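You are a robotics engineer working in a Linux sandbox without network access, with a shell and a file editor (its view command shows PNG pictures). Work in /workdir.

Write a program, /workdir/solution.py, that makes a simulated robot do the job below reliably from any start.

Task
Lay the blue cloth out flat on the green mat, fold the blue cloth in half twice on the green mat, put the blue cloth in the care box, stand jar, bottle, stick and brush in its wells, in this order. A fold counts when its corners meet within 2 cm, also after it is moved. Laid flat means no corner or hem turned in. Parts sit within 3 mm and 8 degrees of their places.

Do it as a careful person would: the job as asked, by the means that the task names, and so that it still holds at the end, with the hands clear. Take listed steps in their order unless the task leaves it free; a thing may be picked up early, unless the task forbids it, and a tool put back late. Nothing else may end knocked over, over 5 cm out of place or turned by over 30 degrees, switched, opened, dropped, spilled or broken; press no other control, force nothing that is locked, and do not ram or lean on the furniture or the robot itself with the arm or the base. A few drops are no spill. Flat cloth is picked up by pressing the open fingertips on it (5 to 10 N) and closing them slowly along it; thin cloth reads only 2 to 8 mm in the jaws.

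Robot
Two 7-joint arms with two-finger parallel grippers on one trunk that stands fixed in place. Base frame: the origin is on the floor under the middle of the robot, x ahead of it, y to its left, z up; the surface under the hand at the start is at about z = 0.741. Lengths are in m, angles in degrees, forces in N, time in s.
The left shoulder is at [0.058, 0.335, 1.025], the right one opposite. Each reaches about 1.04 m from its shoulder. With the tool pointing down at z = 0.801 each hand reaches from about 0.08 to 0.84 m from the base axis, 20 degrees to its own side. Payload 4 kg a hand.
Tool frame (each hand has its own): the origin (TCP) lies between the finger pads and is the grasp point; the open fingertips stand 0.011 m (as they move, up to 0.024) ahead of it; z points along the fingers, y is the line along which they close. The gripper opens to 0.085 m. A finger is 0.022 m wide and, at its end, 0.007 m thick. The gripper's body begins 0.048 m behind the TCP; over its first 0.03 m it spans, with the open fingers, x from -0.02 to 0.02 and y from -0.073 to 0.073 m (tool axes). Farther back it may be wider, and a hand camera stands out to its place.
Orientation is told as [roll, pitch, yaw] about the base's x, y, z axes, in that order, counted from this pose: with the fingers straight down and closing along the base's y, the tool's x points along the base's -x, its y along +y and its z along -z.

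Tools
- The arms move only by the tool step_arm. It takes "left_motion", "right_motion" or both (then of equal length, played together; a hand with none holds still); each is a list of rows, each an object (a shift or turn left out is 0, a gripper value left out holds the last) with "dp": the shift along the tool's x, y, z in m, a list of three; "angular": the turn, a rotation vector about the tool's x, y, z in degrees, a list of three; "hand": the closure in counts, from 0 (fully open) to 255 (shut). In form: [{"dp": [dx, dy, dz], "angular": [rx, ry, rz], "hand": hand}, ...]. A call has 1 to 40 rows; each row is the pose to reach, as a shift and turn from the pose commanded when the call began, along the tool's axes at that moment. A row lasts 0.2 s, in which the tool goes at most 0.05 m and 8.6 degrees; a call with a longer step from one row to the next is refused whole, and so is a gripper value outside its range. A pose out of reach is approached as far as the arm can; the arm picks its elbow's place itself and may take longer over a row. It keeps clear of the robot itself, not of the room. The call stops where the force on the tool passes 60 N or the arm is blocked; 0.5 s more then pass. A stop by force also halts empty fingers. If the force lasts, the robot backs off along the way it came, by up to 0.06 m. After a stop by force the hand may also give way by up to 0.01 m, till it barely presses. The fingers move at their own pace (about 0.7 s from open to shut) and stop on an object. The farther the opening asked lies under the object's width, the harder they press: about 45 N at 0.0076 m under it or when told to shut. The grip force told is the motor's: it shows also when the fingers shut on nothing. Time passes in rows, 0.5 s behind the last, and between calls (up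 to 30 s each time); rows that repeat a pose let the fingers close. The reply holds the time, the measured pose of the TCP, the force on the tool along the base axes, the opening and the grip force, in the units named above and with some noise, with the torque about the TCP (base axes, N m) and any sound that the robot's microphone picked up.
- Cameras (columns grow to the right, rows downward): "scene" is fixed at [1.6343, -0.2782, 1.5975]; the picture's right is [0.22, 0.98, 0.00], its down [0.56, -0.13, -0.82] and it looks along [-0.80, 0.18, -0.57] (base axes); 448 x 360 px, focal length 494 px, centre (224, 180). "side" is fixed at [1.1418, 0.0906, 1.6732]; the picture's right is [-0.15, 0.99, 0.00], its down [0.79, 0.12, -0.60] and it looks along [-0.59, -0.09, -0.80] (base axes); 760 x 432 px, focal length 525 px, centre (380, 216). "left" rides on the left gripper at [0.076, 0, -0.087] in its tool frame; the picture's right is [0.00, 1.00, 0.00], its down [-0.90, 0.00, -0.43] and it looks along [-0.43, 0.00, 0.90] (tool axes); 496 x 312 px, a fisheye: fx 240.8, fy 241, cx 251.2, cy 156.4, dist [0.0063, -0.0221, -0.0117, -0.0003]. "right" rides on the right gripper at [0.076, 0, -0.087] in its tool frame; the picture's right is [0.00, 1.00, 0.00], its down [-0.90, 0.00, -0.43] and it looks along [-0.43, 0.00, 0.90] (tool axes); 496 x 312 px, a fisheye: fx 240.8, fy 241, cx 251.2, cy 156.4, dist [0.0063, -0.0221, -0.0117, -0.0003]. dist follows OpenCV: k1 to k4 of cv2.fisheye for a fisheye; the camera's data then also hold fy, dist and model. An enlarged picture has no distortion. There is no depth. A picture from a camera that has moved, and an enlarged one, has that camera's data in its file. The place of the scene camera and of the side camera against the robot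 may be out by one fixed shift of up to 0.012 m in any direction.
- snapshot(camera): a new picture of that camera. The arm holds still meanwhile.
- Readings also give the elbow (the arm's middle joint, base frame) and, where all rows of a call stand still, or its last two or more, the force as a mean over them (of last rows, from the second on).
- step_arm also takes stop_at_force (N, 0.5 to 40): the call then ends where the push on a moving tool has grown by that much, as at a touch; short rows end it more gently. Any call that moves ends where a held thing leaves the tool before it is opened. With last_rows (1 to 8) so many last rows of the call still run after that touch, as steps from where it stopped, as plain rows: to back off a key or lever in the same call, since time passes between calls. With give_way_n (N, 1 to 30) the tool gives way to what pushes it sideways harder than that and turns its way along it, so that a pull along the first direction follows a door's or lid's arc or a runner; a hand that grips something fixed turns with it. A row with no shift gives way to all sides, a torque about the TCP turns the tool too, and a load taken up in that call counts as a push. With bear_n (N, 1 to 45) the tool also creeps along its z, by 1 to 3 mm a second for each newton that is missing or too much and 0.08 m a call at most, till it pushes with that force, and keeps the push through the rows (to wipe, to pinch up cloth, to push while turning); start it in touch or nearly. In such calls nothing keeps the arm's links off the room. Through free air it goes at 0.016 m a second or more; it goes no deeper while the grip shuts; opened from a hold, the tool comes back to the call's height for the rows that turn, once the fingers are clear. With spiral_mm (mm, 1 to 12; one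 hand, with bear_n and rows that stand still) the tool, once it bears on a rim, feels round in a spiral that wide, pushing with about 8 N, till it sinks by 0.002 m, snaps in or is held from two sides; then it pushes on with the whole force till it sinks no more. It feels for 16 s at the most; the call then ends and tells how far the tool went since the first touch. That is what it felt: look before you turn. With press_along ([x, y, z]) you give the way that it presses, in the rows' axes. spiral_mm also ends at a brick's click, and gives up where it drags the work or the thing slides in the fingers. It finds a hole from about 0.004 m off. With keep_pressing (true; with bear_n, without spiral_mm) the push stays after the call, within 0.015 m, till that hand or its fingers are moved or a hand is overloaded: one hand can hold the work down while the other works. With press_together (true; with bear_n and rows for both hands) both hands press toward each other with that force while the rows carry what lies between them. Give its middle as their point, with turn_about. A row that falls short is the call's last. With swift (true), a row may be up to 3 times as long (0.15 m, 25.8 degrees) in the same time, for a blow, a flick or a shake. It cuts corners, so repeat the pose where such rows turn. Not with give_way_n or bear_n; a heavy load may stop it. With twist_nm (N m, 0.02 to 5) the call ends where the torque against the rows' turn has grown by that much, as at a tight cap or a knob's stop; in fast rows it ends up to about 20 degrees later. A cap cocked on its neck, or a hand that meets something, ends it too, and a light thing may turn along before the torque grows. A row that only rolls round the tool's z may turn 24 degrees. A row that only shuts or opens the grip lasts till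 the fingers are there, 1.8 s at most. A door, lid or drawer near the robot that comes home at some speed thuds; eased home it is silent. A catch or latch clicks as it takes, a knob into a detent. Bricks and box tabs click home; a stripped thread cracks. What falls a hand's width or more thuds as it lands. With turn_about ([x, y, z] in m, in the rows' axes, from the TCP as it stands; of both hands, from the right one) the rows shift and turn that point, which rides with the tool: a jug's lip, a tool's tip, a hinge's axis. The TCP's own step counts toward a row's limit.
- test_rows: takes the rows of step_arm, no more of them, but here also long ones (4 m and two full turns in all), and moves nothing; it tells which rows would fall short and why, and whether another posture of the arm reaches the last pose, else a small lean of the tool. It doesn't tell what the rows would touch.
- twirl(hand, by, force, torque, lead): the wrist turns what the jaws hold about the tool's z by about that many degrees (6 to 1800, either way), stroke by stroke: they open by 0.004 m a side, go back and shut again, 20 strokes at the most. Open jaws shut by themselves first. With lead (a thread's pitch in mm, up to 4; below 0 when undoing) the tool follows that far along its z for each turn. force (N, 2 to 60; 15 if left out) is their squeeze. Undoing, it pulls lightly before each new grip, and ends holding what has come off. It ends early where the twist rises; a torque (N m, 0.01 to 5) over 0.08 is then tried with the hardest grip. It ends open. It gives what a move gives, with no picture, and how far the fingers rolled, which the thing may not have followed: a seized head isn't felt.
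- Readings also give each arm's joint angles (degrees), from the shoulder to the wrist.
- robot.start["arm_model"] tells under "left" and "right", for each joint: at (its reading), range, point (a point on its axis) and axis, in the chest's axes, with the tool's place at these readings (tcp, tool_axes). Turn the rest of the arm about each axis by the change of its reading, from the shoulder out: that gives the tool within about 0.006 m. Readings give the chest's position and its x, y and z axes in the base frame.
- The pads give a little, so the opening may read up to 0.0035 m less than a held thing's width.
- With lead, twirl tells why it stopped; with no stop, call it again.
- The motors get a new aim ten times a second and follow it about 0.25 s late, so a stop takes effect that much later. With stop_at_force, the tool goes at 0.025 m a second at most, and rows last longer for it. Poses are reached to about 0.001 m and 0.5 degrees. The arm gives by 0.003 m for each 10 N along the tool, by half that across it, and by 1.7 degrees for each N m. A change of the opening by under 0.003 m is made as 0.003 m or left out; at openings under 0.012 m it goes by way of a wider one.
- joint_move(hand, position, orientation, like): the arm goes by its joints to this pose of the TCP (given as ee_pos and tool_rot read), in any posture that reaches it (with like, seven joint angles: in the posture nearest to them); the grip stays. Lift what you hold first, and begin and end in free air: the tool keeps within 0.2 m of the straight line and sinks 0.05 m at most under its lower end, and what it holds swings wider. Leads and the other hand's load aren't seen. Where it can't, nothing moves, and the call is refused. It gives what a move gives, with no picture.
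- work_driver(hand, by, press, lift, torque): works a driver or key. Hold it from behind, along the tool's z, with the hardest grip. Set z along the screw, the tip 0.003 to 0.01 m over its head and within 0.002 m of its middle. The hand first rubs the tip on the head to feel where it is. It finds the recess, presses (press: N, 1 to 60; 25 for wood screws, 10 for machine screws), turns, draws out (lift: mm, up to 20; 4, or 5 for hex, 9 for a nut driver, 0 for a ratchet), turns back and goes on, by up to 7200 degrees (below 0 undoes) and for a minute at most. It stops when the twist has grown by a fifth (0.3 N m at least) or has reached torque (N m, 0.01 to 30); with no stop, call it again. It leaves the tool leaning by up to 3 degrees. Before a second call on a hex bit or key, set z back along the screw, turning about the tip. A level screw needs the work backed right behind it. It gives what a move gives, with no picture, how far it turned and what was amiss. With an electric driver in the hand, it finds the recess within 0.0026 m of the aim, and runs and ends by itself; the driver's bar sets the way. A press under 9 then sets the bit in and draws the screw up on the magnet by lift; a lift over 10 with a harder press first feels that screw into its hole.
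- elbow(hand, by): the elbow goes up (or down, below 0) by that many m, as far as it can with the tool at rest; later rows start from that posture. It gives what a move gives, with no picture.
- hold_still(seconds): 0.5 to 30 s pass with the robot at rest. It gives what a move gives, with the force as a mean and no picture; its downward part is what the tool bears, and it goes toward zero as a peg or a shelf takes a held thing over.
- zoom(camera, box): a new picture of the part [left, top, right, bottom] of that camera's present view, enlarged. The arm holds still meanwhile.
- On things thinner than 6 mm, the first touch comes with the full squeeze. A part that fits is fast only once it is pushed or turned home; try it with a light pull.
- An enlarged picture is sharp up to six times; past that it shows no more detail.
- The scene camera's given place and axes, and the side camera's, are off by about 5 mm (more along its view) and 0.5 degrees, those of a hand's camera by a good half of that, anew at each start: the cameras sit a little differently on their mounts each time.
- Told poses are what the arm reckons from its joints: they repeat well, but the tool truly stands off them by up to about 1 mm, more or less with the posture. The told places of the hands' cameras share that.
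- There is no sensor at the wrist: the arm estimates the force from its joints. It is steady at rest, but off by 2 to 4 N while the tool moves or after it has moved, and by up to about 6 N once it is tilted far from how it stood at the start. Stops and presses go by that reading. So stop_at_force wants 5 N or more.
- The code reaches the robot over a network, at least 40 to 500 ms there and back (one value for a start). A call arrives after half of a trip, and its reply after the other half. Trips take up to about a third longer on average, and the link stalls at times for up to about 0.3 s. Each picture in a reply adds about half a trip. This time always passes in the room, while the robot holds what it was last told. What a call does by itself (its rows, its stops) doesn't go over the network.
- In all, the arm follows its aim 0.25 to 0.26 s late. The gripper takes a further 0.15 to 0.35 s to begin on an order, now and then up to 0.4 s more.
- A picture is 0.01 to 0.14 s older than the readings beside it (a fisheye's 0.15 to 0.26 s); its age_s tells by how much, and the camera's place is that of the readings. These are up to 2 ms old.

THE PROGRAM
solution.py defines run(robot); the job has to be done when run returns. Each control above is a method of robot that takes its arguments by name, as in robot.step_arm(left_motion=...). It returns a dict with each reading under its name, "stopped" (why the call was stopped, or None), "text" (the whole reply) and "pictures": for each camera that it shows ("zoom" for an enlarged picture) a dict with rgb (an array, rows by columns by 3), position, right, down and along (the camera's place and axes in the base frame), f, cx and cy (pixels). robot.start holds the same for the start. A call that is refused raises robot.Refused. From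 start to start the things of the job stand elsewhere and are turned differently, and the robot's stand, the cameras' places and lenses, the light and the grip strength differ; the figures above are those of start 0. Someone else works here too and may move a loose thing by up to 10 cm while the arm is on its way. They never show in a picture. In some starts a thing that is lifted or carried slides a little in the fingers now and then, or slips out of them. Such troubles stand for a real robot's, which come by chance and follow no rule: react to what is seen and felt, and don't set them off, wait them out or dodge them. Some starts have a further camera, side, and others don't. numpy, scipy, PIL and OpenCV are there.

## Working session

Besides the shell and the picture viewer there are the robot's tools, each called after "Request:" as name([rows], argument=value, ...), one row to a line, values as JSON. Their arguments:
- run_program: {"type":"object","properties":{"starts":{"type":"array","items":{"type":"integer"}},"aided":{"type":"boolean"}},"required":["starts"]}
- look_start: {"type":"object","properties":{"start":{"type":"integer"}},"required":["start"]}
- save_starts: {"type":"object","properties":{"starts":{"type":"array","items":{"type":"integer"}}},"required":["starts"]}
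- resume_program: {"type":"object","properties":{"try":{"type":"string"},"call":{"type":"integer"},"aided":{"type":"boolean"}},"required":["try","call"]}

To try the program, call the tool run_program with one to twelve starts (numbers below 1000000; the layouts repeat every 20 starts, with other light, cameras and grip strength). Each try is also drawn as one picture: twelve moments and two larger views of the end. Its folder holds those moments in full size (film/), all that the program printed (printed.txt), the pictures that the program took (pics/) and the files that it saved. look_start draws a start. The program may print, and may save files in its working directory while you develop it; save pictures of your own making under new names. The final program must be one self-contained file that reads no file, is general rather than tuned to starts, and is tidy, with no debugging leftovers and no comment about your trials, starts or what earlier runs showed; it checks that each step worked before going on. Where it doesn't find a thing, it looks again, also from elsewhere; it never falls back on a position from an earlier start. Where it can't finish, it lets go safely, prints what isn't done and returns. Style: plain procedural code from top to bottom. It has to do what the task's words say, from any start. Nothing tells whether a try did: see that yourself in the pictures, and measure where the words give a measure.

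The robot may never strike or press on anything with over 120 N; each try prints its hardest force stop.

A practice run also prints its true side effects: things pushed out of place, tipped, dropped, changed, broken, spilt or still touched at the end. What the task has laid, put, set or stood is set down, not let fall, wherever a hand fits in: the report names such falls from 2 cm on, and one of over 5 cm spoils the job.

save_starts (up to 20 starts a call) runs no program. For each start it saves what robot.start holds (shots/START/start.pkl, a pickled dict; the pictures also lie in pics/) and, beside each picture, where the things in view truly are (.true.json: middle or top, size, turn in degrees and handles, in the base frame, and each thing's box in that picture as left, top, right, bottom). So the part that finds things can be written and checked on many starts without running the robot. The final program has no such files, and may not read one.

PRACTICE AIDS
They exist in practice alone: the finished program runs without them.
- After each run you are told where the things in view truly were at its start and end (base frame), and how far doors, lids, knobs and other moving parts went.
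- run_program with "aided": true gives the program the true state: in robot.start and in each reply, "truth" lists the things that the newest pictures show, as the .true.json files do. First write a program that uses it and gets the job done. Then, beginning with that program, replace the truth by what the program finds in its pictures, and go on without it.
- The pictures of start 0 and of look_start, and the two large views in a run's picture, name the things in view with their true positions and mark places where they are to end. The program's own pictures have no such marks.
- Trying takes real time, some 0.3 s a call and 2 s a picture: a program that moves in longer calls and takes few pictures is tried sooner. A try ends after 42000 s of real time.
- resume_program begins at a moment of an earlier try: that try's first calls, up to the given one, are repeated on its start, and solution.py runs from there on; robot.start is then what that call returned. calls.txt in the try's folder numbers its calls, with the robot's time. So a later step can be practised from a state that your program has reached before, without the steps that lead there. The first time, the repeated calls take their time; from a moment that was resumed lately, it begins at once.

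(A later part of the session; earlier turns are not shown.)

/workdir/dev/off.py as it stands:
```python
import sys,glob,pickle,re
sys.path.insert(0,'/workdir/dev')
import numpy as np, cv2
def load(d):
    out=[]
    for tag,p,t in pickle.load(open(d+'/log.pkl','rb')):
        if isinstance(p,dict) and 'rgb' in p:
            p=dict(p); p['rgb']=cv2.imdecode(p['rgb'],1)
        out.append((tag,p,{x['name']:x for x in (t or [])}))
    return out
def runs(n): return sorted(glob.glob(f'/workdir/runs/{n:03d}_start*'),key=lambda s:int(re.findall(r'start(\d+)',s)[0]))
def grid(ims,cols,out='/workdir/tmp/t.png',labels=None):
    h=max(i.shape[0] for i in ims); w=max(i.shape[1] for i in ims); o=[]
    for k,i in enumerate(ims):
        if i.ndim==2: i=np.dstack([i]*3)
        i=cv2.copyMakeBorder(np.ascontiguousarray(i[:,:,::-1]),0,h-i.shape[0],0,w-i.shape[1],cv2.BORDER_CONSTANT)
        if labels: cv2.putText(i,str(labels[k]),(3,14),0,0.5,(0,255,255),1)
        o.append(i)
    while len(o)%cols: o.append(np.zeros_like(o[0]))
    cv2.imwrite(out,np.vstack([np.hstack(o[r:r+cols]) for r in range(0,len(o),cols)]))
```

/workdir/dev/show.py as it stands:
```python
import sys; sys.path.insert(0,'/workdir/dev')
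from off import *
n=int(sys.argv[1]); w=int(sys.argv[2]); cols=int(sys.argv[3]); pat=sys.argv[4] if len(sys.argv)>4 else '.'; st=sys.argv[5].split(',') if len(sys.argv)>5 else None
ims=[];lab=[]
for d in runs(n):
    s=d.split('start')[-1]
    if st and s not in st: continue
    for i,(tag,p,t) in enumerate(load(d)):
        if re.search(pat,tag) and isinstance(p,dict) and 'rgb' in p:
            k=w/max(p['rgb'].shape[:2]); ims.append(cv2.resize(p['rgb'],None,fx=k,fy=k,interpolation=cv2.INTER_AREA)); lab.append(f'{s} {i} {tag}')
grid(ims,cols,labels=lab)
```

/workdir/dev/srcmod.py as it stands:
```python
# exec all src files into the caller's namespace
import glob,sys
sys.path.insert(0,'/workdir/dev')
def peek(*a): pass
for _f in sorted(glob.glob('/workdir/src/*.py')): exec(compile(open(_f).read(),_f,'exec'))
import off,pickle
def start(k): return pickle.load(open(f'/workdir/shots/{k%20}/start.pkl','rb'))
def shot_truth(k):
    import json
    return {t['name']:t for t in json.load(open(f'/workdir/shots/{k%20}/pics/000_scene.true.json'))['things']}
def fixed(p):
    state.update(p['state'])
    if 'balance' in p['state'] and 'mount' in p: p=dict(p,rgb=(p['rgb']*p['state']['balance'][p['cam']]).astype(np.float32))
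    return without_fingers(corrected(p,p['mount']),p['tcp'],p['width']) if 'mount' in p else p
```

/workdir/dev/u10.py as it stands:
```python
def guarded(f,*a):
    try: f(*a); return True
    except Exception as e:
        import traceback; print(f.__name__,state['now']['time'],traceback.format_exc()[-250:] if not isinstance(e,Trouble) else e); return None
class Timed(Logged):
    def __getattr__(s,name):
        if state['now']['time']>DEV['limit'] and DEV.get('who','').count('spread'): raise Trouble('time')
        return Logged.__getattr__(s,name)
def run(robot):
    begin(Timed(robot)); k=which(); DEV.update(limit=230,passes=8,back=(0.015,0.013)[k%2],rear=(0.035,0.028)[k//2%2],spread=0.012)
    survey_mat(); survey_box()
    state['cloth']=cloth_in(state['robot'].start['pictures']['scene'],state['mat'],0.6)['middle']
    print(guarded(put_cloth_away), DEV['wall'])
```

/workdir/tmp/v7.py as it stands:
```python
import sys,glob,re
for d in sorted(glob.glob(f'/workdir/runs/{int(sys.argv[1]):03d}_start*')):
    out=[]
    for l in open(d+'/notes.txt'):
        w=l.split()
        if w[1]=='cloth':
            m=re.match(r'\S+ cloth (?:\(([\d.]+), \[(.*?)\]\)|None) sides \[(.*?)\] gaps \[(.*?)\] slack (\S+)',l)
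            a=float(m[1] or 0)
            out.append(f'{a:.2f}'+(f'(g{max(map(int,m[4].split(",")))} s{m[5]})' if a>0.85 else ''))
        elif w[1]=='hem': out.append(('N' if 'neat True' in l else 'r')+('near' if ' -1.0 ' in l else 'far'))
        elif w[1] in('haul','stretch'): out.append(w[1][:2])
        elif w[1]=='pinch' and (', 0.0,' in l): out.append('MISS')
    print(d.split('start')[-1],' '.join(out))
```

Request:
run_program(starts=[20,21,22,25,27,28,30,31,32,34,35,39], aided=true)

```text
start 20: the program ran to its end; ended at 249 s after 112 calls; force stops 0; side effects: none; picture: runs/036_start20/film.png
truly, at the start (base frame, m): blue cloth middle [0.78, 0.292, 0.759], its own corners [[0.661, 0.288, 0.741], [0.763, 0.268, 0.741], [0.91, 0.366, 0.741], [0.758, 0.218, 0.741]], 27% lying open; green mat top [0.61, 0.0, 0.741], turned -90.0 degrees; care box top [0.615, -0.345, 0.746], turned -90.0 degrees; polish jar middle [0.505, 0.228, 0.764], turned 25.0 degrees; dip bottle middle [0.521, 0.35, 0.777], turned 100.0 degrees; rouge stick middle [0.405, 0.465, 0.769], turned -119.0 degrees; dusting brush middle [0.518, 0.285, 0.777], turned -69.0 degrees; walnut care box middle [0.58, -0.345, 0.755], turned -90.0 degrees
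truly, at the end (base frame, m): blue cloth middle [0.502, -0.04, 0.744], its own corners [[0.576, 0.125, 0.742], [0.575, 0.107, 0.743], [0.555, -0.207, 0.747], [0.573, -0.191, 0.75]], 50% lying open; green mat top [0.61, 0.0, 0.741], turned -90.0 degrees; care box top [0.615, -0.345, 0.746], turned -90.0 degrees; polish jar middle [0.505, 0.228, 0.764], turned 25.0 degrees; dip bottle middle [0.521, 0.35, 0.777], turned 100.0 degrees; rouge stick middle [0.405, 0.465, 0.769], turned -119.0 degrees; dusting brush middle [0.518, 0.285, 0.777], turned -69.0 degrees
246.4 0 (0.5, [18, 333, 316, 315, 298, 24])
put_cloth_away 249.0 time
None (0.162, 28.6)

start 21: the program ran to its end; ended at 386 s after 220 calls; force stops 0; side effects: none; picture: runs/036_start21/film.png
truly, at the start (base frame, m): blue cloth middle [0.753, 0.34, 0.758], its own corners [[0.637, 0.357, 0.741], [0.737, 0.342, 0.741], [0.877, 0.406, 0.741], [0.726, 0.272, 0.741]], 26% lying open; green mat top [0.61, 0.05, 0.741], turned -90.0 degrees; care box top [0.615, -0.295, 0.746], turned -90.0 degrees; polish jar middle [0.519, 0.359, 0.763], turned 53.0 degrees; dip bottle middle [0.66, 0.492, 0.777], turned -113.0 degrees; rouge stick middle [0.456, 0.497, 0.769], turned 116.0 degrees; dusting brush middle [0.512, 0.42, 0.777], turned 12.0 degrees; walnut care box middle [0.58, -0.295, 0.755], turned -90.0 degrees
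truly, at the end (base frame, m): blue cloth middle [0.619, -0.278, 0.751], its own corners [[0.696, -0.197, 0.764], [0.69, -0.239, 0.75], [0.691, -0.204, 0.747], [0.68, -0.196, 0.766]], 28% lying open; green mat top [0.61, 0.05, 0.741], turned -90.0 degrees; care box top [0.615, -0.295, 0.746], turned -90.0 degrees; polish jar middle [0.519, 0.359, 0.763], turned 53.0 degrees; dip bottle middle [0.66, 0.492, 0.777], turned -113.0 degrees; rouge stick middle [0.456, 0.497, 0.769], turned 116.0 degrees; dusting brush middle [0.512, 0.42, 0.777], turned 12.0 degrees; walnut care box middle [0.58, -0.295, 0.755], turned -90.0 degrees
187.4 0 (0.49, [14, 316, 311, 304, 299, 7])
257.0 1 (0.28, [15, 14, 19, 4, 17, 18])
  ! 266.0 put_cloth_away/stow_cloth stopped in row 4 (right hand): the held thing left the tool; the comma 
275.7 2 (0.28, [18, 12, 18, 6, 21, 18])
  ! 284.9 put_cloth_away/stow_cloth stopped in row 4 (right hand): the held thing left the tool; the comma 
302.6 2 (0.28, [19, 13, 19, 6, 22, 18])
  ! 312.5 put_cloth_away/stow_cloth stopped in row 4 (right hand): the held thing left the tool; the comma 
322.3 2 (0.28, [19, 13, 19, 7, 23, 18])
  ! 331.3 put_cloth_away/stow_cloth stopped in row 4 (right hand): the held thing left the tool; the comma 
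341.1 2 (0.28, [19, 13, 18, 7, 23, 18])
  ! 350.3 put_cloth_away/stow_cloth stopped in row 4 (right hand): the held thing left the tool; the comma 
360.5 2 (0.28, [24, 12, 18, 14, 32, 18])
384.0 2 (0.28, [45, 19, 16, 35, 47, 23])
put_cloth_away 386.2 time
None (0.102, 250.7)

start 22: the program ran to its end; ended at 280 s after 129 calls; force stops 0; side effects: none; picture: runs/036_start22/film.png
truly, at the start (base frame, m): blue cloth middle [0.689, 0.198, 0.759], its own corners [[0.575, 0.231, 0.741], [0.663, 0.201, 0.74], [0.843, 0.229, 0.741], [0.653, 0.122, 0.741]], 28% lying open; green mat top [0.56, -0.1, 0.741], turned -90.0 degrees; care box top [0.565, -0.445, 0.746], turned -90.0 degrees; polish jar middle [0.515, 0.188, 0.763], turned 91.0 degrees; dip bottle middle [0.401, 0.339, 0.777], turned 24.0 degrees; rouge stick middle [0.5, 0.245, 0.769], turned 130.0 degrees; dusting brush middle [0.446, 0.227, 0.777], turned -143.0 degrees
truly, at the end (base frame, m): blue cloth middle [0.569, -0.441, 0.749], its own corners [[0.644, -0.363, 0.749], [0.638, -0.372, 0.75], [0.649, -0.374, 0.747], [0.639, -0.364, 0.748]], 27% lying open; green mat top [0.56, -0.1, 0.741], turned -90.0 degrees; care box top [0.565, -0.445, 0.746], turned -90.0 degrees; polish jar middle [0.515, 0.188, 0.763], turned 91.0 degrees; dip bottle middle [0.401, 0.339, 0.777], turned 24.0 degrees; rouge stick middle [0.5, 0.245, 0.769], turned 130.0 degrees; dusting brush middle [0.446, 0.227, 0.777], turned -143.0 degrees; walnut care box middle [0.53, -0.445, 0.755], turned -90.0 degrees
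195.9 0 (0.5, [14, 323, 314, 309, 300, 12])
253.9 1 (0.27, [11, 13, 6, 14, 7, 15])
279.2 2 (0.27, [11, 12, 5, 12, 8, 14])
True (0.212, 275.6)

start 25: the program ran to its end; ended at 253 s after 112 calls; force stops 0; side effects: care cloth is still touched; picture: runs/036_start25/film.png
truly, at the start (base frame, m): blue cloth middle [0.675, 0.167, 0.761], its own corners [[0.562, 0.206, 0.741], [0.654, 0.179, 0.74], [0.805, 0.167, 0.741], [0.639, 0.085, 0.742]], 28% lying open; green mat top [0.51, -0.1, 0.741], turned -90.0 degrees; care box top [0.515, -0.445, 0.746], turned -90.0 degrees; polish jar middle [0.404, 0.166, 0.763], turned -88.0 degrees; dip bottle middle [0.346, 0.23, 0.777], turned 8.0 degrees; rouge stick middle [0.535, 0.307, 0.769], turned 68.0 degrees; dusting brush middle [0.335, 0.286, 0.777], turned -109.0 degrees; walnut care box middle [0.48, -0.445, 0.755], turned -90.0 degrees
truly, at the end (base frame, m): blue cloth middle [0.521, -0.076, 0.745], its own corners [[0.38, 0.088, 0.742], [0.636, 0.063, 0.75], [0.621, -0.238, 0.753], [0.378, -0.22, 0.757]], 81% lying open; green mat top [0.51, -0.1, 0.741], turned -90.0 degrees; care box top [0.515, -0.445, 0.746], turned -90.0 degrees; polish jar middle [0.404, 0.166, 0.763], turned -88.0 degrees; dip bottle middle [0.346, 0.23, 0.777], turned 8.0 degrees; rouge stick middle [0.535, 0.307, 0.769], turned 68.0 degrees; dusting brush middle [0.335, 0.286, 0.777], turned -109.0 degrees; walnut care box middle [0.48, -0.445, 0.755], turned -90.0 degrees
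  ! 132.2 let_go/lift stopped in row 3 (left hand): the held thing left the tool; the comman 
  ! 156.3 stretch_out/lift stopped in row 4 (left hand): the held thing left the tool; the comman ['row 3 (row 3: the arm would meet the other arm; short by 0.015 m and 0.0 degrees)']
  ! 157.1 stretch_out/lift None ['row 1 (row 1: the arm would meet the other arm; short by 0.003 m and 0.0 degrees)']
  ! 158.6 smooth/look_at_cloth None ['row 1 (row 1: the arm would meet the other arm; short by 0.028 m and 0.0 degrees)']
  ! 159.4 unwind/lift None ['row 1 (row 1: the arm would meet the other arm; short by 0.005 m and 0.0 degrees)']
  ! 217.7 let_go/lift stopped in row 3 (left hand): the held thing left the tool; the comman 
put_cloth_away 253.2 time
None (0.277, 177.1)

start 27: the program ran to its end; ended at 276 s after 124 calls; force stops 0; side effects: none; picture: runs/036_start27/film.png
truly, at the start (base frame, m): blue cloth middle [0.707, 0.236, 0.76], its own corners [[0.593, 0.257, 0.741], [0.676, 0.227, 0.74], [0.841, 0.278, 0.741], [0.679, 0.177, 0.741]], 24% lying open; green mat top [0.61, -0.05, 0.741], turned -90.0 degrees; care box top [0.615, -0.395, 0.746], turned -90.0 degrees; polish jar middle [0.455, 0.283, 0.763], turned -108.0 degrees; dip bottle middle [0.606, 0.359, 0.777], turned -47.0 degrees; rouge stick middle [0.668, 0.375, 0.769], turned -21.0 degrees; dusting brush middle [0.575, 0.298, 0.777], turned 87.0 degrees; walnut care box middle [0.58, -0.395, 0.755], turned -90.0 degrees
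truly, at the end (base frame, m): blue cloth middle [0.578, -0.031, 0.745], its own corners [[0.443, 0.135, 0.748], [0.723, 0.112, 0.742], [0.718, -0.198, 0.742], [0.44, -0.181, 0.742]], 88% lying open; green mat top [0.61, -0.05, 0.741], turned -90.0 degrees; care box top [0.615, -0.395, 0.746], turned -90.0 degrees; polish jar middle [0.455, 0.283, 0.763], turned -108.0 degrees; dip bottle middle [0.606, 0.359, 0.777], turned -47.0 degrees; rouge stick middle [0.668, 0.375, 0.769], turned -21.0 degrees; dusting brush middle [0.575, 0.298, 0.777], turned 87.0 degrees
  ! 148.0 let_go/lift stopped in row 4 (left hand): the held thing left the tool; the comman 
  ! 168.7 stretch_out/lift stopped in row 4 (left hand): the held thing left the tool; the comman 
  ! 228.0 smooth/stretch_out stopped in row 3 (right hand): the held thing left the tool; the comma 
put_cloth_away 275.5 time
None (0.182, 37.7)

start 28: the program ran to its end; ended at 266 s after 121 calls; force stops 0; side effects: care cloth is still touched; picture: runs/036_start28/film.png
truly, at the start (base frame, m): blue cloth middle [0.659, 0.123, 0.759], its own corners [[0.548, 0.148, 0.741], [0.644, 0.109, 0.741], [0.791, 0.177, 0.741], [0.623, 0.043, 0.742]], 29% lying open; green mat top [0.51, -0.15, 0.741], turned -90.0 degrees; care box top [0.515, -0.495, 0.746], turned -90.0 degrees; polish jar middle [0.332, 0.242, 0.763], turned 135.0 degrees; dip bottle middle [0.407, 0.249, 0.777], turned -65.0 degrees; rouge stick middle [0.376, 0.109, 0.769], turned 44.0 degrees; dusting brush middle [0.351, 0.154, 0.777], turned -10.0 degrees; walnut care box middle [0.48, -0.495, 0.755], turned -90.0 degrees
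truly, at the end (base frame, m): blue cloth middle [0.519, -0.121, 0.745], its own corners [[0.382, 0.048, 0.745], [0.632, 0.025, 0.742], [0.62, -0.286, 0.742], [0.369, -0.266, 0.754]], 83% lying open; green mat top [0.51, -0.15, 0.741], turned -90.0 degrees; care box top [0.515, -0.495, 0.746], turned -90.0 degrees; polish jar middle [0.332, 0.242, 0.763], turned 135.0 degrees; dip bottle middle [0.407, 0.249, 0.777], turned -65.0 degrees; rouge stick middle [0.376, 0.109, 0.769], turned 44.0 degrees; dusting brush middle [0.351, 0.154, 0.777], turned -10.0 degrees; walnut care box middle [0.48, -0.495, 0.755], turned -90.0 degrees
  ! 215.4 stretch_out/lift stopped in row 1 (left hand): the arm was blocked (hand on the other a ['row 1 (row 1: the arm would meet the other arm; short by 0.005 m and 0.0 degrees)']
  ! 216.9 smooth/look_at_cloth None ['row 1 (row 1: the arm would meet the other arm; short by 0.028 m and 0.0 degrees)']
  ! 217.7 unwind/lift None ['row 1 (row 1: the arm would meet the other arm; short by 0.009 m and 0.0 degrees)']
put_cloth_away 266.4 time
None (0.311, 26.9)

start 30: the program ran to its end; ended at 457 s after 197 calls; force stops 0; side effects: none; picture: runs/036_start30/film.png
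truly, at the start (base frame, m): blue cloth middle [0.833, 0.165, 0.76], its own corners [[0.727, 0.224, 0.741], [0.81, 0.17, 0.741], [0.972, 0.124, 0.741], [0.776, 0.123, 0.741]], 28% lying open; green mat top [0.71, -0.1, 0.741], turned -90.0 degrees; care box top [0.715, -0.445, 0.746], turned -90.0 degrees; polish jar middle [0.667, 0.325, 0.763], turned 136.0 degrees; dip bottle middle [0.539, 0.364, 0.777], turned -157.0 degrees; rouge stick middle [0.6, 0.279, 0.769], turned -126.0 degrees; dusting brush middle [0.598, 0.155, 0.777], turned 33.0 degrees
truly, at the end (base frame, m): blue cloth middle [0.695, -0.427, 0.752], its own corners [[0.741, -0.339, 0.784], [0.759, -0.368, 0.751], [0.743, -0.346, 0.765], [0.717, -0.342, 0.782]], 27% lying open; green mat top [0.71, -0.1, 0.741], turned -90.0 degrees; care box top [0.715, -0.445, 0.746], turned -90.0 degrees; polish jar middle [0.667, 0.325, 0.763], turned 136.0 degrees; dip bottle middle [0.539, 0.364, 0.777], turned -157.0 degrees; rouge stick middle [0.6, 0.279, 0.769], turned -126.0 degrees; dusting brush middle [0.598, 0.155, 0.777], turned 33.0 degrees; walnut care box middle [0.68, -0.445, 0.755], turned -90.0 degrees
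  ! 81.8 pinch/lift stopped in row 2 (left hand): the held thing left the tool; the comman 
  ! 252.2 smooth/look_at_cloth None ['row 1 (row 1: the arm would meet the other arm; short by 0.005 m and 0.0 degrees)']
  ! 253.3 unwind/lift None ['row 1 (row 1: the arm would meet the other arm; short by 0.01 m and 0.0 degrees)']
308.0 0 (0.51, [7, 321, 314, 314, 307, 7])
424.4 1 (0.28, [15, 14, 26, 7, 35, 29])
453.3 2 (0.27, [47, 20, 24, 31, 58, 31])
put_cloth_away 456.6 time
None (0.212, 449.3)

start 31: the program ran to its end; ended at 250 s after 119 calls; force stops 0; side effects: none; picture: runs/036_start31/film.png
truly, at the start (base frame, m): blue cloth middle [0.699, 0.183, 0.76], its own corners [[0.586, 0.22, 0.741], [0.677, 0.184, 0.741], [0.845, 0.2, 0.741], [0.656, 0.139, 0.743]], 25% lying open; green mat top [0.56, -0.05, 0.741], turned -90.0 degrees; care box top [0.565, -0.395, 0.746], turned -90.0 degrees; polish jar middle [0.408, 0.33, 0.763], turned 129.0 degrees; dip bottle middle [0.427, 0.212, 0.777], turned 164.0 degrees; rouge stick middle [0.569, 0.233, 0.769], turned -92.0 degrees; dusting brush middle [0.404, 0.267, 0.777], turned 176.0 degrees; walnut care box middle [0.53, -0.395, 0.755], turned -90.0 degrees
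truly, at the end (base frame, m): blue cloth middle [0.503, -0.089, 0.744], its own corners [[0.574, 0.08, 0.743], [0.577, 0.055, 0.743], [0.558, -0.257, 0.742], [0.588, -0.237, 0.742]], 53% lying open; green mat top [0.56, -0.05, 0.741], turned -90.0 degrees; care box top [0.565, -0.395, 0.746], turned -90.0 degrees; polish jar middle [0.408, 0.33, 0.763], turned 129.0 degrees; dip bottle middle [0.427, 0.212, 0.777], turned 164.0 degrees; rouge stick middle [0.569, 0.233, 0.769], turned -92.0 degrees; dusting brush middle [0.404, 0.267, 0.777], turned 176.0 degrees
  ! 151.8 let_go/lift stopped in row 4 (left hand): the held thing left the tool; the comman 
  ! 213.2 let_go/lift stopped in row 3 (left hand): the held thing left the tool; the comman 
247.6 0 (0.53, [25, 337, 317, 313, 292, 36])
put_cloth_away 249.7 time
None (0.199, 24.4)

start 32: the program ran to its end; ended at 232 s after 101 calls; force stops 0; side effects: none; picture: runs/036_start32/film.png
truly, at the start (base frame, m): blue cloth middle [0.713, 0.323, 0.759], its own corners [[0.598, 0.373, 0.741], [0.691, 0.337, 0.74], [0.861, 0.322, 0.741], [0.672, 0.295, 0.741]], 27% lying open; green mat top [0.61, 0.0, 0.741], turned -90.0 degrees; care box top [0.615, -0.345, 0.746], turned -90.0 degrees; polish jar middle [0.488, 0.265, 0.763], turned -58.0 degrees; dip bottle middle [0.478, 0.441, 0.777], turned 162.0 degrees; rouge stick middle [0.429, 0.347, 0.769], turned -129.0 degrees; dusting brush middle [0.505, 0.332, 0.777], turned -176.0 degrees
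truly, at the end (base frame, m): blue cloth middle [0.619, 0.028, 0.745], its own corners [[0.498, 0.171, 0.75], [0.786, 0.113, 0.742], [0.723, -0.127, 0.742], [0.446, -0.091, 0.742]], 83% lying open; green mat top [0.61, 0.0, 0.741], turned -90.0 degrees; care box top [0.615, -0.345, 0.746], turned -90.0 degrees; polish jar middle [0.488, 0.265, 0.763], turned -58.0 degrees; dip bottle middle [0.478, 0.441, 0.777], turned 162.0 degrees; rouge stick middle [0.429, 0.347, 0.769], turned -129.0 degrees; dusting brush middle [0.505, 0.332, 0.777], turned -176.0 degrees
  ! 178.8 stretch_out/lift stopped in row 4 (left hand): the held thing left the tool; the comman 
put_cloth_away 231.8 time
None (0.206, 24.1)

start 34: the program ran to its end; ended at 248 s after 112 calls; force stops 0; side effects: care cloth is still touched; picture: runs/036_start34/film.png
truly, at the start (base frame, m): blue cloth middle [0.784, 0.129, 0.759], its own corners [[0.684, 0.187, 0.741], [0.757, 0.134, 0.741], [0.944, 0.111, 0.741], [0.74, 0.118, 0.755]], 24% lying open; green mat top [0.66, -0.1, 0.741], turned -90.0 degrees; care box top [0.665, -0.445, 0.746], turned -90.0 degrees; polish jar middle [0.49, 0.242, 0.763], turned -56.0 degrees; dip bottle middle [0.589, 0.166, 0.777], turned 71.0 degrees; rouge stick middle [0.728, 0.282, 0.769], turned 176.0 degrees; dusting brush middle [0.498, 0.157, 0.777], turned 17.0 degrees; walnut care box middle [0.63, -0.445, 0.755], turned -90.0 degrees
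truly, at the end (base frame, m): blue cloth middle [0.739, 0.033, 0.751], its own corners [[0.555, 0.008, 0.742], [0.777, 0.156, 0.741], [0.776, -0.119, 0.742], [0.765, 0.02, 0.744]], 41% lying open; green mat top [0.66, -0.1, 0.741], turned -90.0 degrees; care box top [0.665, -0.445, 0.746], turned -90.0 degrees; polish jar middle [0.49, 0.242, 0.763], turned -56.0 degrees; dip bottle middle [0.589, 0.166, 0.777], turned 71.0 degrees; rouge stick middle [0.728, 0.282, 0.769], turned 176.0 degrees; dusting brush middle [0.498, 0.157, 0.777], turned 17.0 degrees; walnut care box middle [0.63, -0.445, 0.755], turned -90.0 degrees
  ! 190.6 pinch/lift stopped in row 2 (left hand): the held thing left the tool; the comman 
  ! 213.4 pinch/lift stopped in row 2 (right hand): the held thing left the tool; the comma 
put_cloth_away 247.6 time
None (0.219, 28.9)

start 35: the program ran to its end; ended at 354 s after 161 calls; force stops 0; side effects: none; picture: runs/036_start35/film.png
truly, at the start (base frame, m): blue cloth middle [0.669, 0.289, 0.757], its own corners [[0.546, 0.298, 0.741], [0.644, 0.286, 0.741], [0.816, 0.35, 0.741], [0.64, 0.222, 0.741]], 27% lying open; green mat top [0.51, 0.0, 0.741], turned -90.0 degrees; care box top [0.515, -0.345, 0.746], turned -90.0 degrees; polish jar middle [0.366, 0.422, 0.763], turned 30.0 degrees; dip bottle middle [0.473, 0.307, 0.777], turned -124.0 degrees; rouge stick middle [0.308, 0.346, 0.769], turned -153.0 degrees; dusting brush middle [0.321, 0.244, 0.777], turned -41.0 degrees; walnut care box middle [0.48, -0.345, 0.755], turned -90.0 degrees
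truly, at the end (base frame, m): blue cloth middle [0.518, -0.341, 0.749], its own corners [[0.598, -0.266, 0.748], [0.589, -0.273, 0.75], [0.594, -0.271, 0.747], [0.59, -0.266, 0.747]], 27% lying open; green mat top [0.51, 0.0, 0.741], turned -90.0 degrees; care box top [0.515, -0.345, 0.746], turned -90.0 degrees; polish jar middle [0.366, 0.422, 0.763], turned 30.0 degrees; dip bottle middle [0.473, 0.307, 0.777], turned -124.0 degrees; rouge stick middle [0.308, 0.346, 0.769], turned -153.0 degrees; dusting brush middle [0.321, 0.244, 0.777], turned -41.0 degrees; walnut care box middle [0.48, -0.345, 0.755], turned -90.0 degrees
  ! 221.9 smooth/stretch_out stopped in row 3 (right hand): the held thing left the tool; the comma 
260.9 0 (0.51, [12, 325, 318, 314, 307, 7])
326.1 1 (0.27, [12, 10, 9, 6, 8, 8])
352.4 2 (0.27, [12, 6, 8, 6, 8, 6])
True (0.148, 316.7)

start 39: the program ran to its end; ended at 237 s after 108 calls; force stops 0; side effects: care cloth is still touched; picture: runs/036_start39/film.png
truly, at the start (base frame, m): blue cloth middle [0.799, 0.238, 0.756], its own corners [[0.698, 0.295, 0.741], [0.78, 0.246, 0.741], [0.955, 0.207, 0.741], [0.766, 0.155, 0.743]], 25% lying open; green mat top [0.66, 0.0, 0.741], turned -90.0 degrees; care box top [0.665, -0.345, 0.746], turned -90.0 degrees; polish jar middle [0.554, 0.43, 0.763], turned -158.0 degrees; dip bottle middle [0.68, 0.409, 0.777], turned 107.0 degrees; rouge stick middle [0.649, 0.263, 0.769], turned 64.0 degrees; dusting brush middle [0.485, 0.46, 0.777], turned -1.0 degrees; walnut care box middle [0.63, -0.345, 0.755], turned -90.0 degrees
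truly, at the end (base frame, m): blue cloth middle [0.656, 0.02, 0.75], its own corners [[0.732, 0.152, 0.742], [0.589, 0.112, 0.751], [0.483, -0.081, 0.742], [0.728, -0.156, 0.742]], 57% lying open; green mat top [0.66, 0.0, 0.741], turned -90.0 degrees; care box top [0.665, -0.345, 0.746], turned -90.0 degrees; polish jar middle [0.554, 0.43, 0.763], turned -158.0 degrees; dip bottle middle [0.68, 0.409, 0.777], turned 107.0 degrees; rouge stick middle [0.649, 0.263, 0.769], turned 64.0 degrees; dusting brush middle [0.485, 0.46, 0.777], turned -1.0 degrees; walnut care box middle [0.63, -0.345, 0.755], turned -90.0 degrees
put_cloth_away 236.6 time
None (0.183, 30.2)
```

```bash
cd /workdir; python3 tmp/v7.py 36; grep -E "followed|under|double|level" runs/036_start*/notes.txt | sed 's/runs.036_start//; s/.notes.txt//' | cut -c1-150
```

```text
20 0.27 ha 0.28 ha 0.76 Nfar 0.84 Nfar 0.71 Nnear 0.94(g11 s19) 0.50
21 0.26 ha 0.27 ha 0.70 rfar 0.90(g17 s38) Nnear 0.98(g10 s16) 0.49 0.28 0.28 0.28 0.28 0.28 0.28 0.28
22 0.28 ha 0.78 Nfar 0.82 Nnear 0.95(g8 s33) st 0.96(g8 s15) 0.50 0.27 0.27
25 0.28 ha 0.80 Nfar 0.83 Nnear 0.92(g9 s29) st 0.91(g11 s32) Nnear 0.85 Nfar
27 0.24 ha 0.80 rfar 0.82 Nnear 0.89(g16 s37) st 0.84 Nnear 0.89(g9 s49) st 0.92(g8 s37) Nnear
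28 0.29 ha 0.28 ha 0.57 Nfar 0.80 Nfar 0.62 Nnear 0.86(g12 s36) st 0.82 Nfar
30 0.28 ha 0.79 rfar MISS 0.77 Nnear 0.65 Nfar 0.85 Nnear 0.98(g9 s23) st 0.96(g9 s14) 0.51 0.28 0.27
31 0.25 ha 0.79 Nfar 0.79 Nfar MISS 0.75 Nnear 0.90(g8 s35) st 0.94(g9 s25) Nnear 0.97(g5 s20) 0.53
32 0.27 ha 0.79 rfar 0.80 Nnear 0.86(g14 s40) st 0.92(g12 s39) rfar MISS 0.90(g21 s43) rfar MISS
34 0.24 ha 0.76 rfar 0.87(g20 s41) Nnear 0.87(g6 s79) st 0.87(g6 s79) Nfar 0.82 Nnear MISS 0.81 Nfar MISS 0.85 ha
35 0.27 ha 0.74 Nfar 0.80 Nfar MISS 0.76 Nfar 0.58 Nnear 0.96(g6 s34) st 0.96(g8 s15) 0.51 0.27 0.27
39 0.25 ha 0.25 ha 0.26 ha 0.30 rfar 0.40 Nfar 0.68 Nfar
21:199.5 followed 0.004
21:209.0 under [-19.5, -0.0] -0.006 0.0015
21:221.7 followed -0.003
21:230.0 under [-19.7, 0.102] True 0.0015
21:241.3 double 0.0033 0.0015
21:247.2 level [[-7, -129, -8], [-20, -144, 4], [0, -150, 18], [-10, -135, 17]]
22:209.0 followed 0.005
22:224.6 under [-19.7, 0.1043] True 0.0036
22:236.5 double 0.0032 0.0036
22:243.0 level [[-3, -138, -10], [-12, -146, -8], [-7, -146, 3], [-12, -143, 12]]
30:322.1 followed 0.002
30:337.7 under [-13.5997, 0.0949] 0.001 0.0024
30:352.6 followed -0.001
30:367.4 under [-13.5003, 0.1783] -0.004 0.0024
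30:383.2 followed 0.0
30:398.4 under [-13.7008, 0.1302] True 0.0024
30:406.9 double 0.0024 0.0024
30:413.5 level [[-23, -121, -11], [-21, -140, -6], [11, -156, 12], [-8, -139, 13]]
35:274.5 followed 0.006
35:283.4 followed 0.0
35:293.4 under [-19.3995, 0.1697] -0.023 0.0024
35:306.5 double 0.0019 0.0024
35:312.9 level [[-8, -135, -15], [-20, -144, -14], [-10, -145, 6], [-8, -145, 8]]
```

```bash
cd /workdir; python3 dev/plans.py 36 20,25,27,28,31,32 look_at_cloth 0.21 10
```

```text
(no output)
```

View /workdir/tmp/t.png

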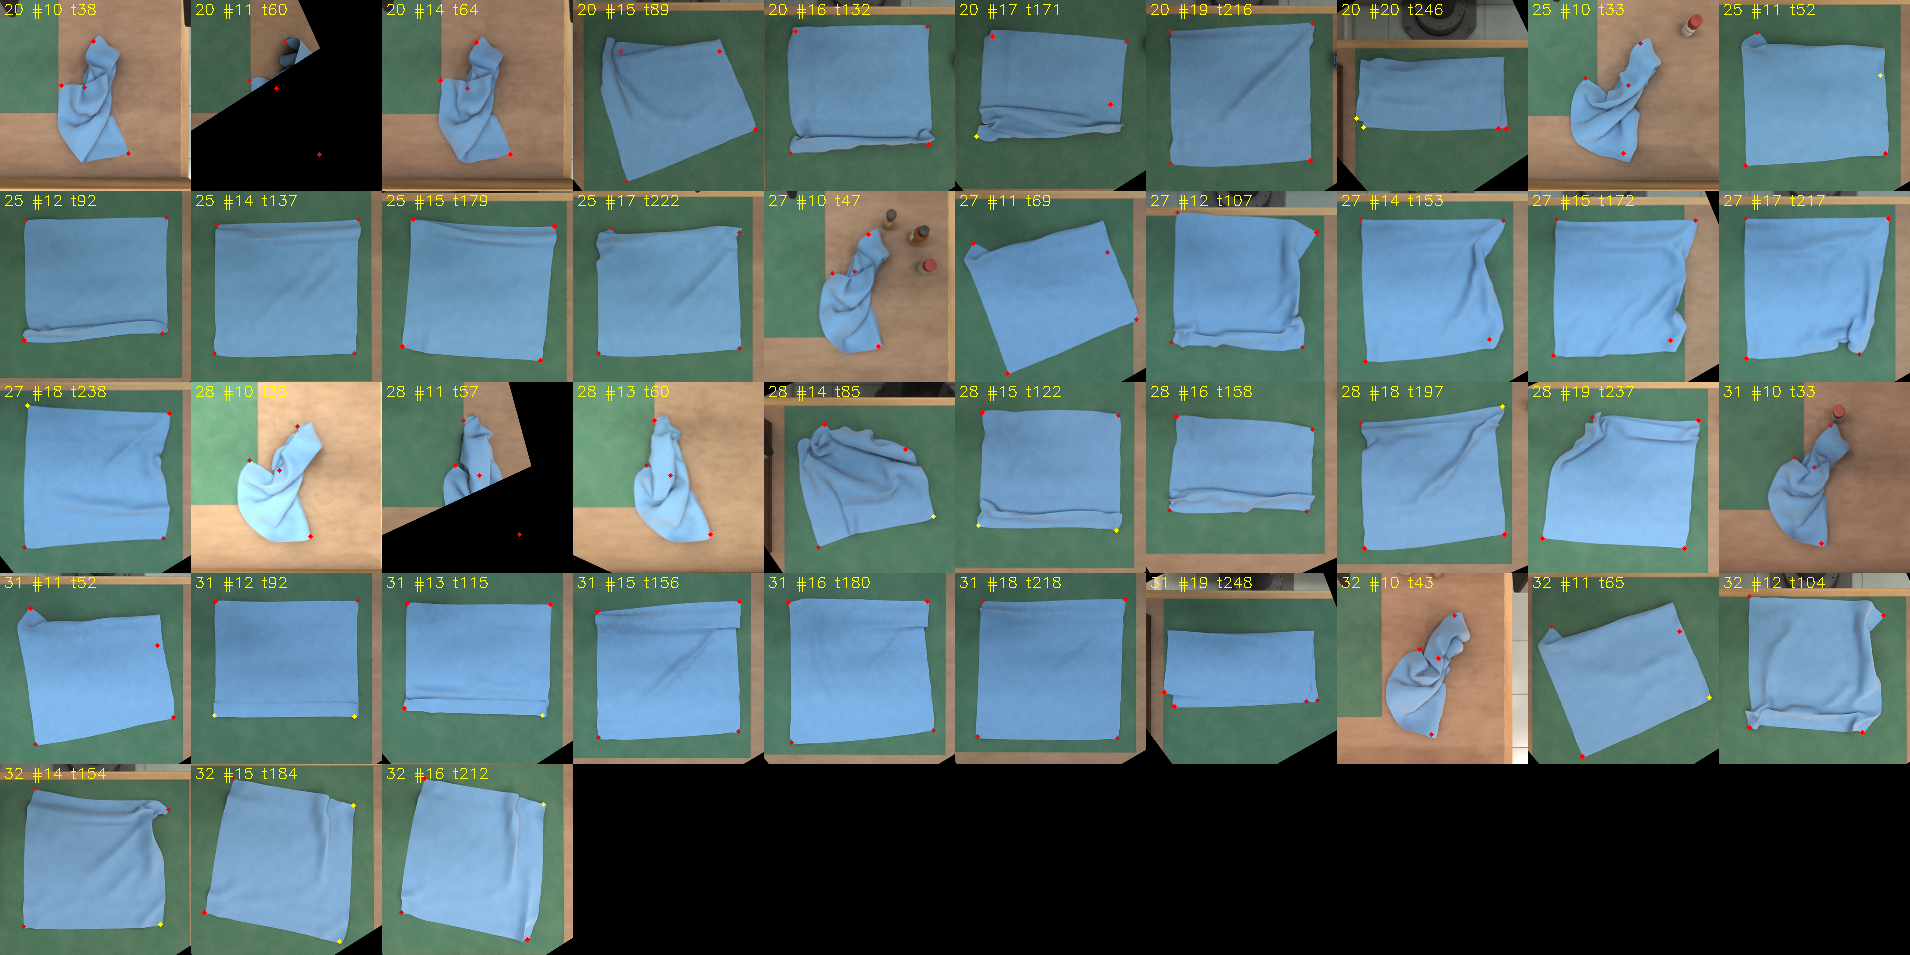

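```bash
cd /workdir; for s in 20 21 28 39; do grep -E "haul|slide|press" runs/036_start$s/steps.txt | head -5 | cut -c1-230; echo; done; python3 dev/show.py 36 270 7 'under|heel' 21,30,35,22
```

```text
24 40.3 step_arm spread_cloth/haul L[0.7321, 0.2968, 1.1112] 0.0851 R[0.4797, -0.3789, 1.0248] 0.0851 e-0.3099 j[1, 43, -7, 12, 17, 25] None [[0.661, 0.288, 0.741], [0.763, 0.268, 0.741], [0.91, 0.366, 0.741], [0.758, 0.218, 0.741
25 42.8 step_arm haul/land L[0.771, 0.2315, 0.8104] 0.0 R[0.4807, -0.3793, 1.0249] 0.0851 e-0.31 j[6, 69, -6, 12, 18, 25] None [[0.661, 0.288, 0.741], [0.763, 0.268, 0.741], [0.91, 0.366, 0.741], [0.758, 0.218, 0.741]]
26 44.1 step_arm haul/land L[0.7712, 0.2313, 0.7709] 0.0 R[0.4807, -0.3793, 1.025] 0.0851 e-0.31 j[6, 73, -6, 12, 18, 25] None [[0.661, 0.288, 0.741], [0.763, 0.268, 0.741], [0.91, 0.366, 0.741], [0.758, 0.217, 0.741]]
27 45.5 step_arm press/bear L[0.772, 0.2315, 0.7655] 0.0 R[0.4805, -0.3794, 1.025] 0.0851 e-0.31 j[6, 73, -6, 12, 18, 25] None [[0.661, 0.288, 0.741], [0.763, 0.268, 0.741], [0.91, 0.366, 0.741], [0.759, 0.217, 0.741]]
28 51.9 step_arm slide/bear L[0.481, -0.1389, 0.7656] 0.0 R[0.4806, -0.3792, 1.025] 0.0851 e-0.31 j[43, 60, -11, 12, 18, 25] None [[0.661, 0.288, 0.741], [0.763, 0.268, 0.741], [0.909, 0.365, 0.741], [0.747, 0.21, 0.741]]

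24 36.8 step_arm spread_cloth/haul L[0.7084, 0.3403, 1.1123] 0.0851 R[0.4809, -0.3302, 1.0242] 0.0851 e-0.29 j[-14, 45, -44, 21, 18, 29] None [[0.637, 0.357, 0.741], [0.737, 0.342, 0.741], [0.877, 0.406, 0.741], [0.726, 0.272, 0.7
25 38.6 step_arm haul/land L[0.7424, 0.2829, 0.8099] 0.0 R[0.4806, -0.3302, 1.0245] 0.0851 e-0.2901 j[-7, 70, -40, 21, 18, 29] None [[0.637, 0.357, 0.741], [0.737, 0.342, 0.741], [0.877, 0.406, 0.741], [0.726, 0.272, 0.741]]
26 39.9 step_arm haul/land L[0.7411, 0.2813, 0.7707] 0.0 R[0.4806, -0.3302, 1.0245] 0.0851 e-0.2901 j[-7, 72, -39, 21, 18, 29] None [[0.637, 0.357, 0.741], [0.737, 0.342, 0.741], [0.877, 0.406, 0.741], [0.726, 0.272, 0.741]]
27 41.1 step_arm press/bear L[0.741, 0.2809, 0.7648] 0.0 R[0.4806, -0.3302, 1.0245] 0.0851 e-0.2901 j[-7, 72, -39, 21, 18, 29] None [[0.637, 0.357, 0.741], [0.737, 0.342, 0.741], [0.877, 0.406, 0.741], [0.726, 0.272, 0.741]]
28 47.4 step_arm slide/bear L[0.4998, -0.1203, 0.765] 0.0 R[0.4806, -0.3301, 1.0246] 0.0851 e-0.2901 j[30, 66, -39, 21, 18, 29] None [[0.637, 0.357, 0.741], [0.737, 0.342, 0.741], [0.877, 0.406, 0.741], [0.722, 0.261, 0.741]]

25 38.4 step_arm spread_cloth/haul L[0.4823, 0.4206, 1.0254] 0.0852 R[0.4806, -0.5291, 1.0236] 0.0852 e-0.306 j[-38, 22, -38, 9, 29, 55] None [[0.548, 0.148, 0.741], [0.644, 0.109, 0.741], [0.791, 0.177, 0.741], [0.623, 0.043, 0.7
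26 41.9 step_arm haul/land L[0.4825, 0.4203, 1.0254] 0.0852 R[0.5604, 0.1684, 0.8094] 0.0 e-0.035 j[-38, 22, -38, 49, 69, 19] None [[0.548, 0.148, 0.741], [0.644, 0.109, 0.741], [0.791, 0.177, 0.741], [0.623, 0.043, 0.742]]
27 43.1 step_arm haul/land L[0.4824, 0.4204, 1.0253] 0.0852 R[0.5599, 0.1666, 0.7714] 0.0 e-0.0319 j[-38, 22, -38, 49, 71, 18] None [[0.548, 0.148, 0.741], [0.644, 0.109, 0.741], [0.791, 0.177, 0.741], [0.622, 0.043, 0.742]]
28 44.3 step_arm press/bear L[0.4824, 0.4204, 1.0254] 0.0852 R[0.5607, 0.1671, 0.767] 0.0 e-0.0319 j[-38, 22, -38, 49, 71, 18] None [[0.547, 0.149, 0.74], [0.644, 0.109, 0.741], [0.791, 0.178, 0.741], [0.622, 0.043, 0.742]]
29 50.5 step_arm slide/bear L[0.4824, 0.4205, 1.0253] 0.0852 R[0.4614, -0.3052, 0.7651] 0.0 e-0.2629 j[-38, 22, -38, 16, 39, 18] None [[0.527, 0.062, 0.741], [0.65, 0.097, 0.741], [0.78, 0.185, 0.741], [0.628, 0.044, 0.742]]

27 40.4 step_arm spread_cloth/haul L[0.7334, 0.2331, 1.1088] 0.0851 R[0.4807, -0.3797, 1.0253] 0.0851 e-0.2179 j[-4, 46, -42, 38, 27, 68] None [[0.698, 0.295, 0.741], [0.78, 0.246, 0.741], [0.955, 0.207, 0.741], [0.766, 0.155, 0.7
28 42.2 step_arm haul/land L[0.7432, 0.3176, 0.8103] 0.0 R[0.4804, -0.3798, 1.0254] 0.0851 e-0.2179 j[-9, 69, -36, 38, 27, 68] None [[0.704, 0.284, 0.741], [0.78, 0.246, 0.741], [0.955, 0.207, 0.741], [0.766, 0.155, 0.743]]
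29 43.5 step_arm haul/land L[0.7423, 0.318, 0.7711] 0.0 R[0.4804, -0.3798, 1.0254] 0.0851 e-0.2179 j[-10, 71, -37, 38, 27, 68] None [[0.702, 0.279, 0.741], [0.78, 0.246, 0.741], [0.955, 0.207, 0.741], [0.766, 0.154, 0.743]]
30 44.7 step_arm press/bear L[0.7435, 0.3181, 0.7668] 0.0 R[0.4802, -0.3798, 1.0255] 0.0851 e-0.2179 j[-10, 72, -37, 38, 27, 68] None [[0.704, 0.28, 0.741], [0.782, 0.248, 0.74], [0.954, 0.207, 0.741], [0.764, 0.155, 0.743]]
31 51.3 step_arm slide/bear L[0.5858, -0.1682, 0.7685] 0.0 R[0.4801, -0.3795, 1.0253] 0.0851 e-0.2179 j[36, 75, -36, 38, 27, 68] None [[0.601, -0.119, 0.769], [0.625, -0.197, 0.743], [0.672, -0.022, 0.742], [0.71, -0.197, 0.742]]
```

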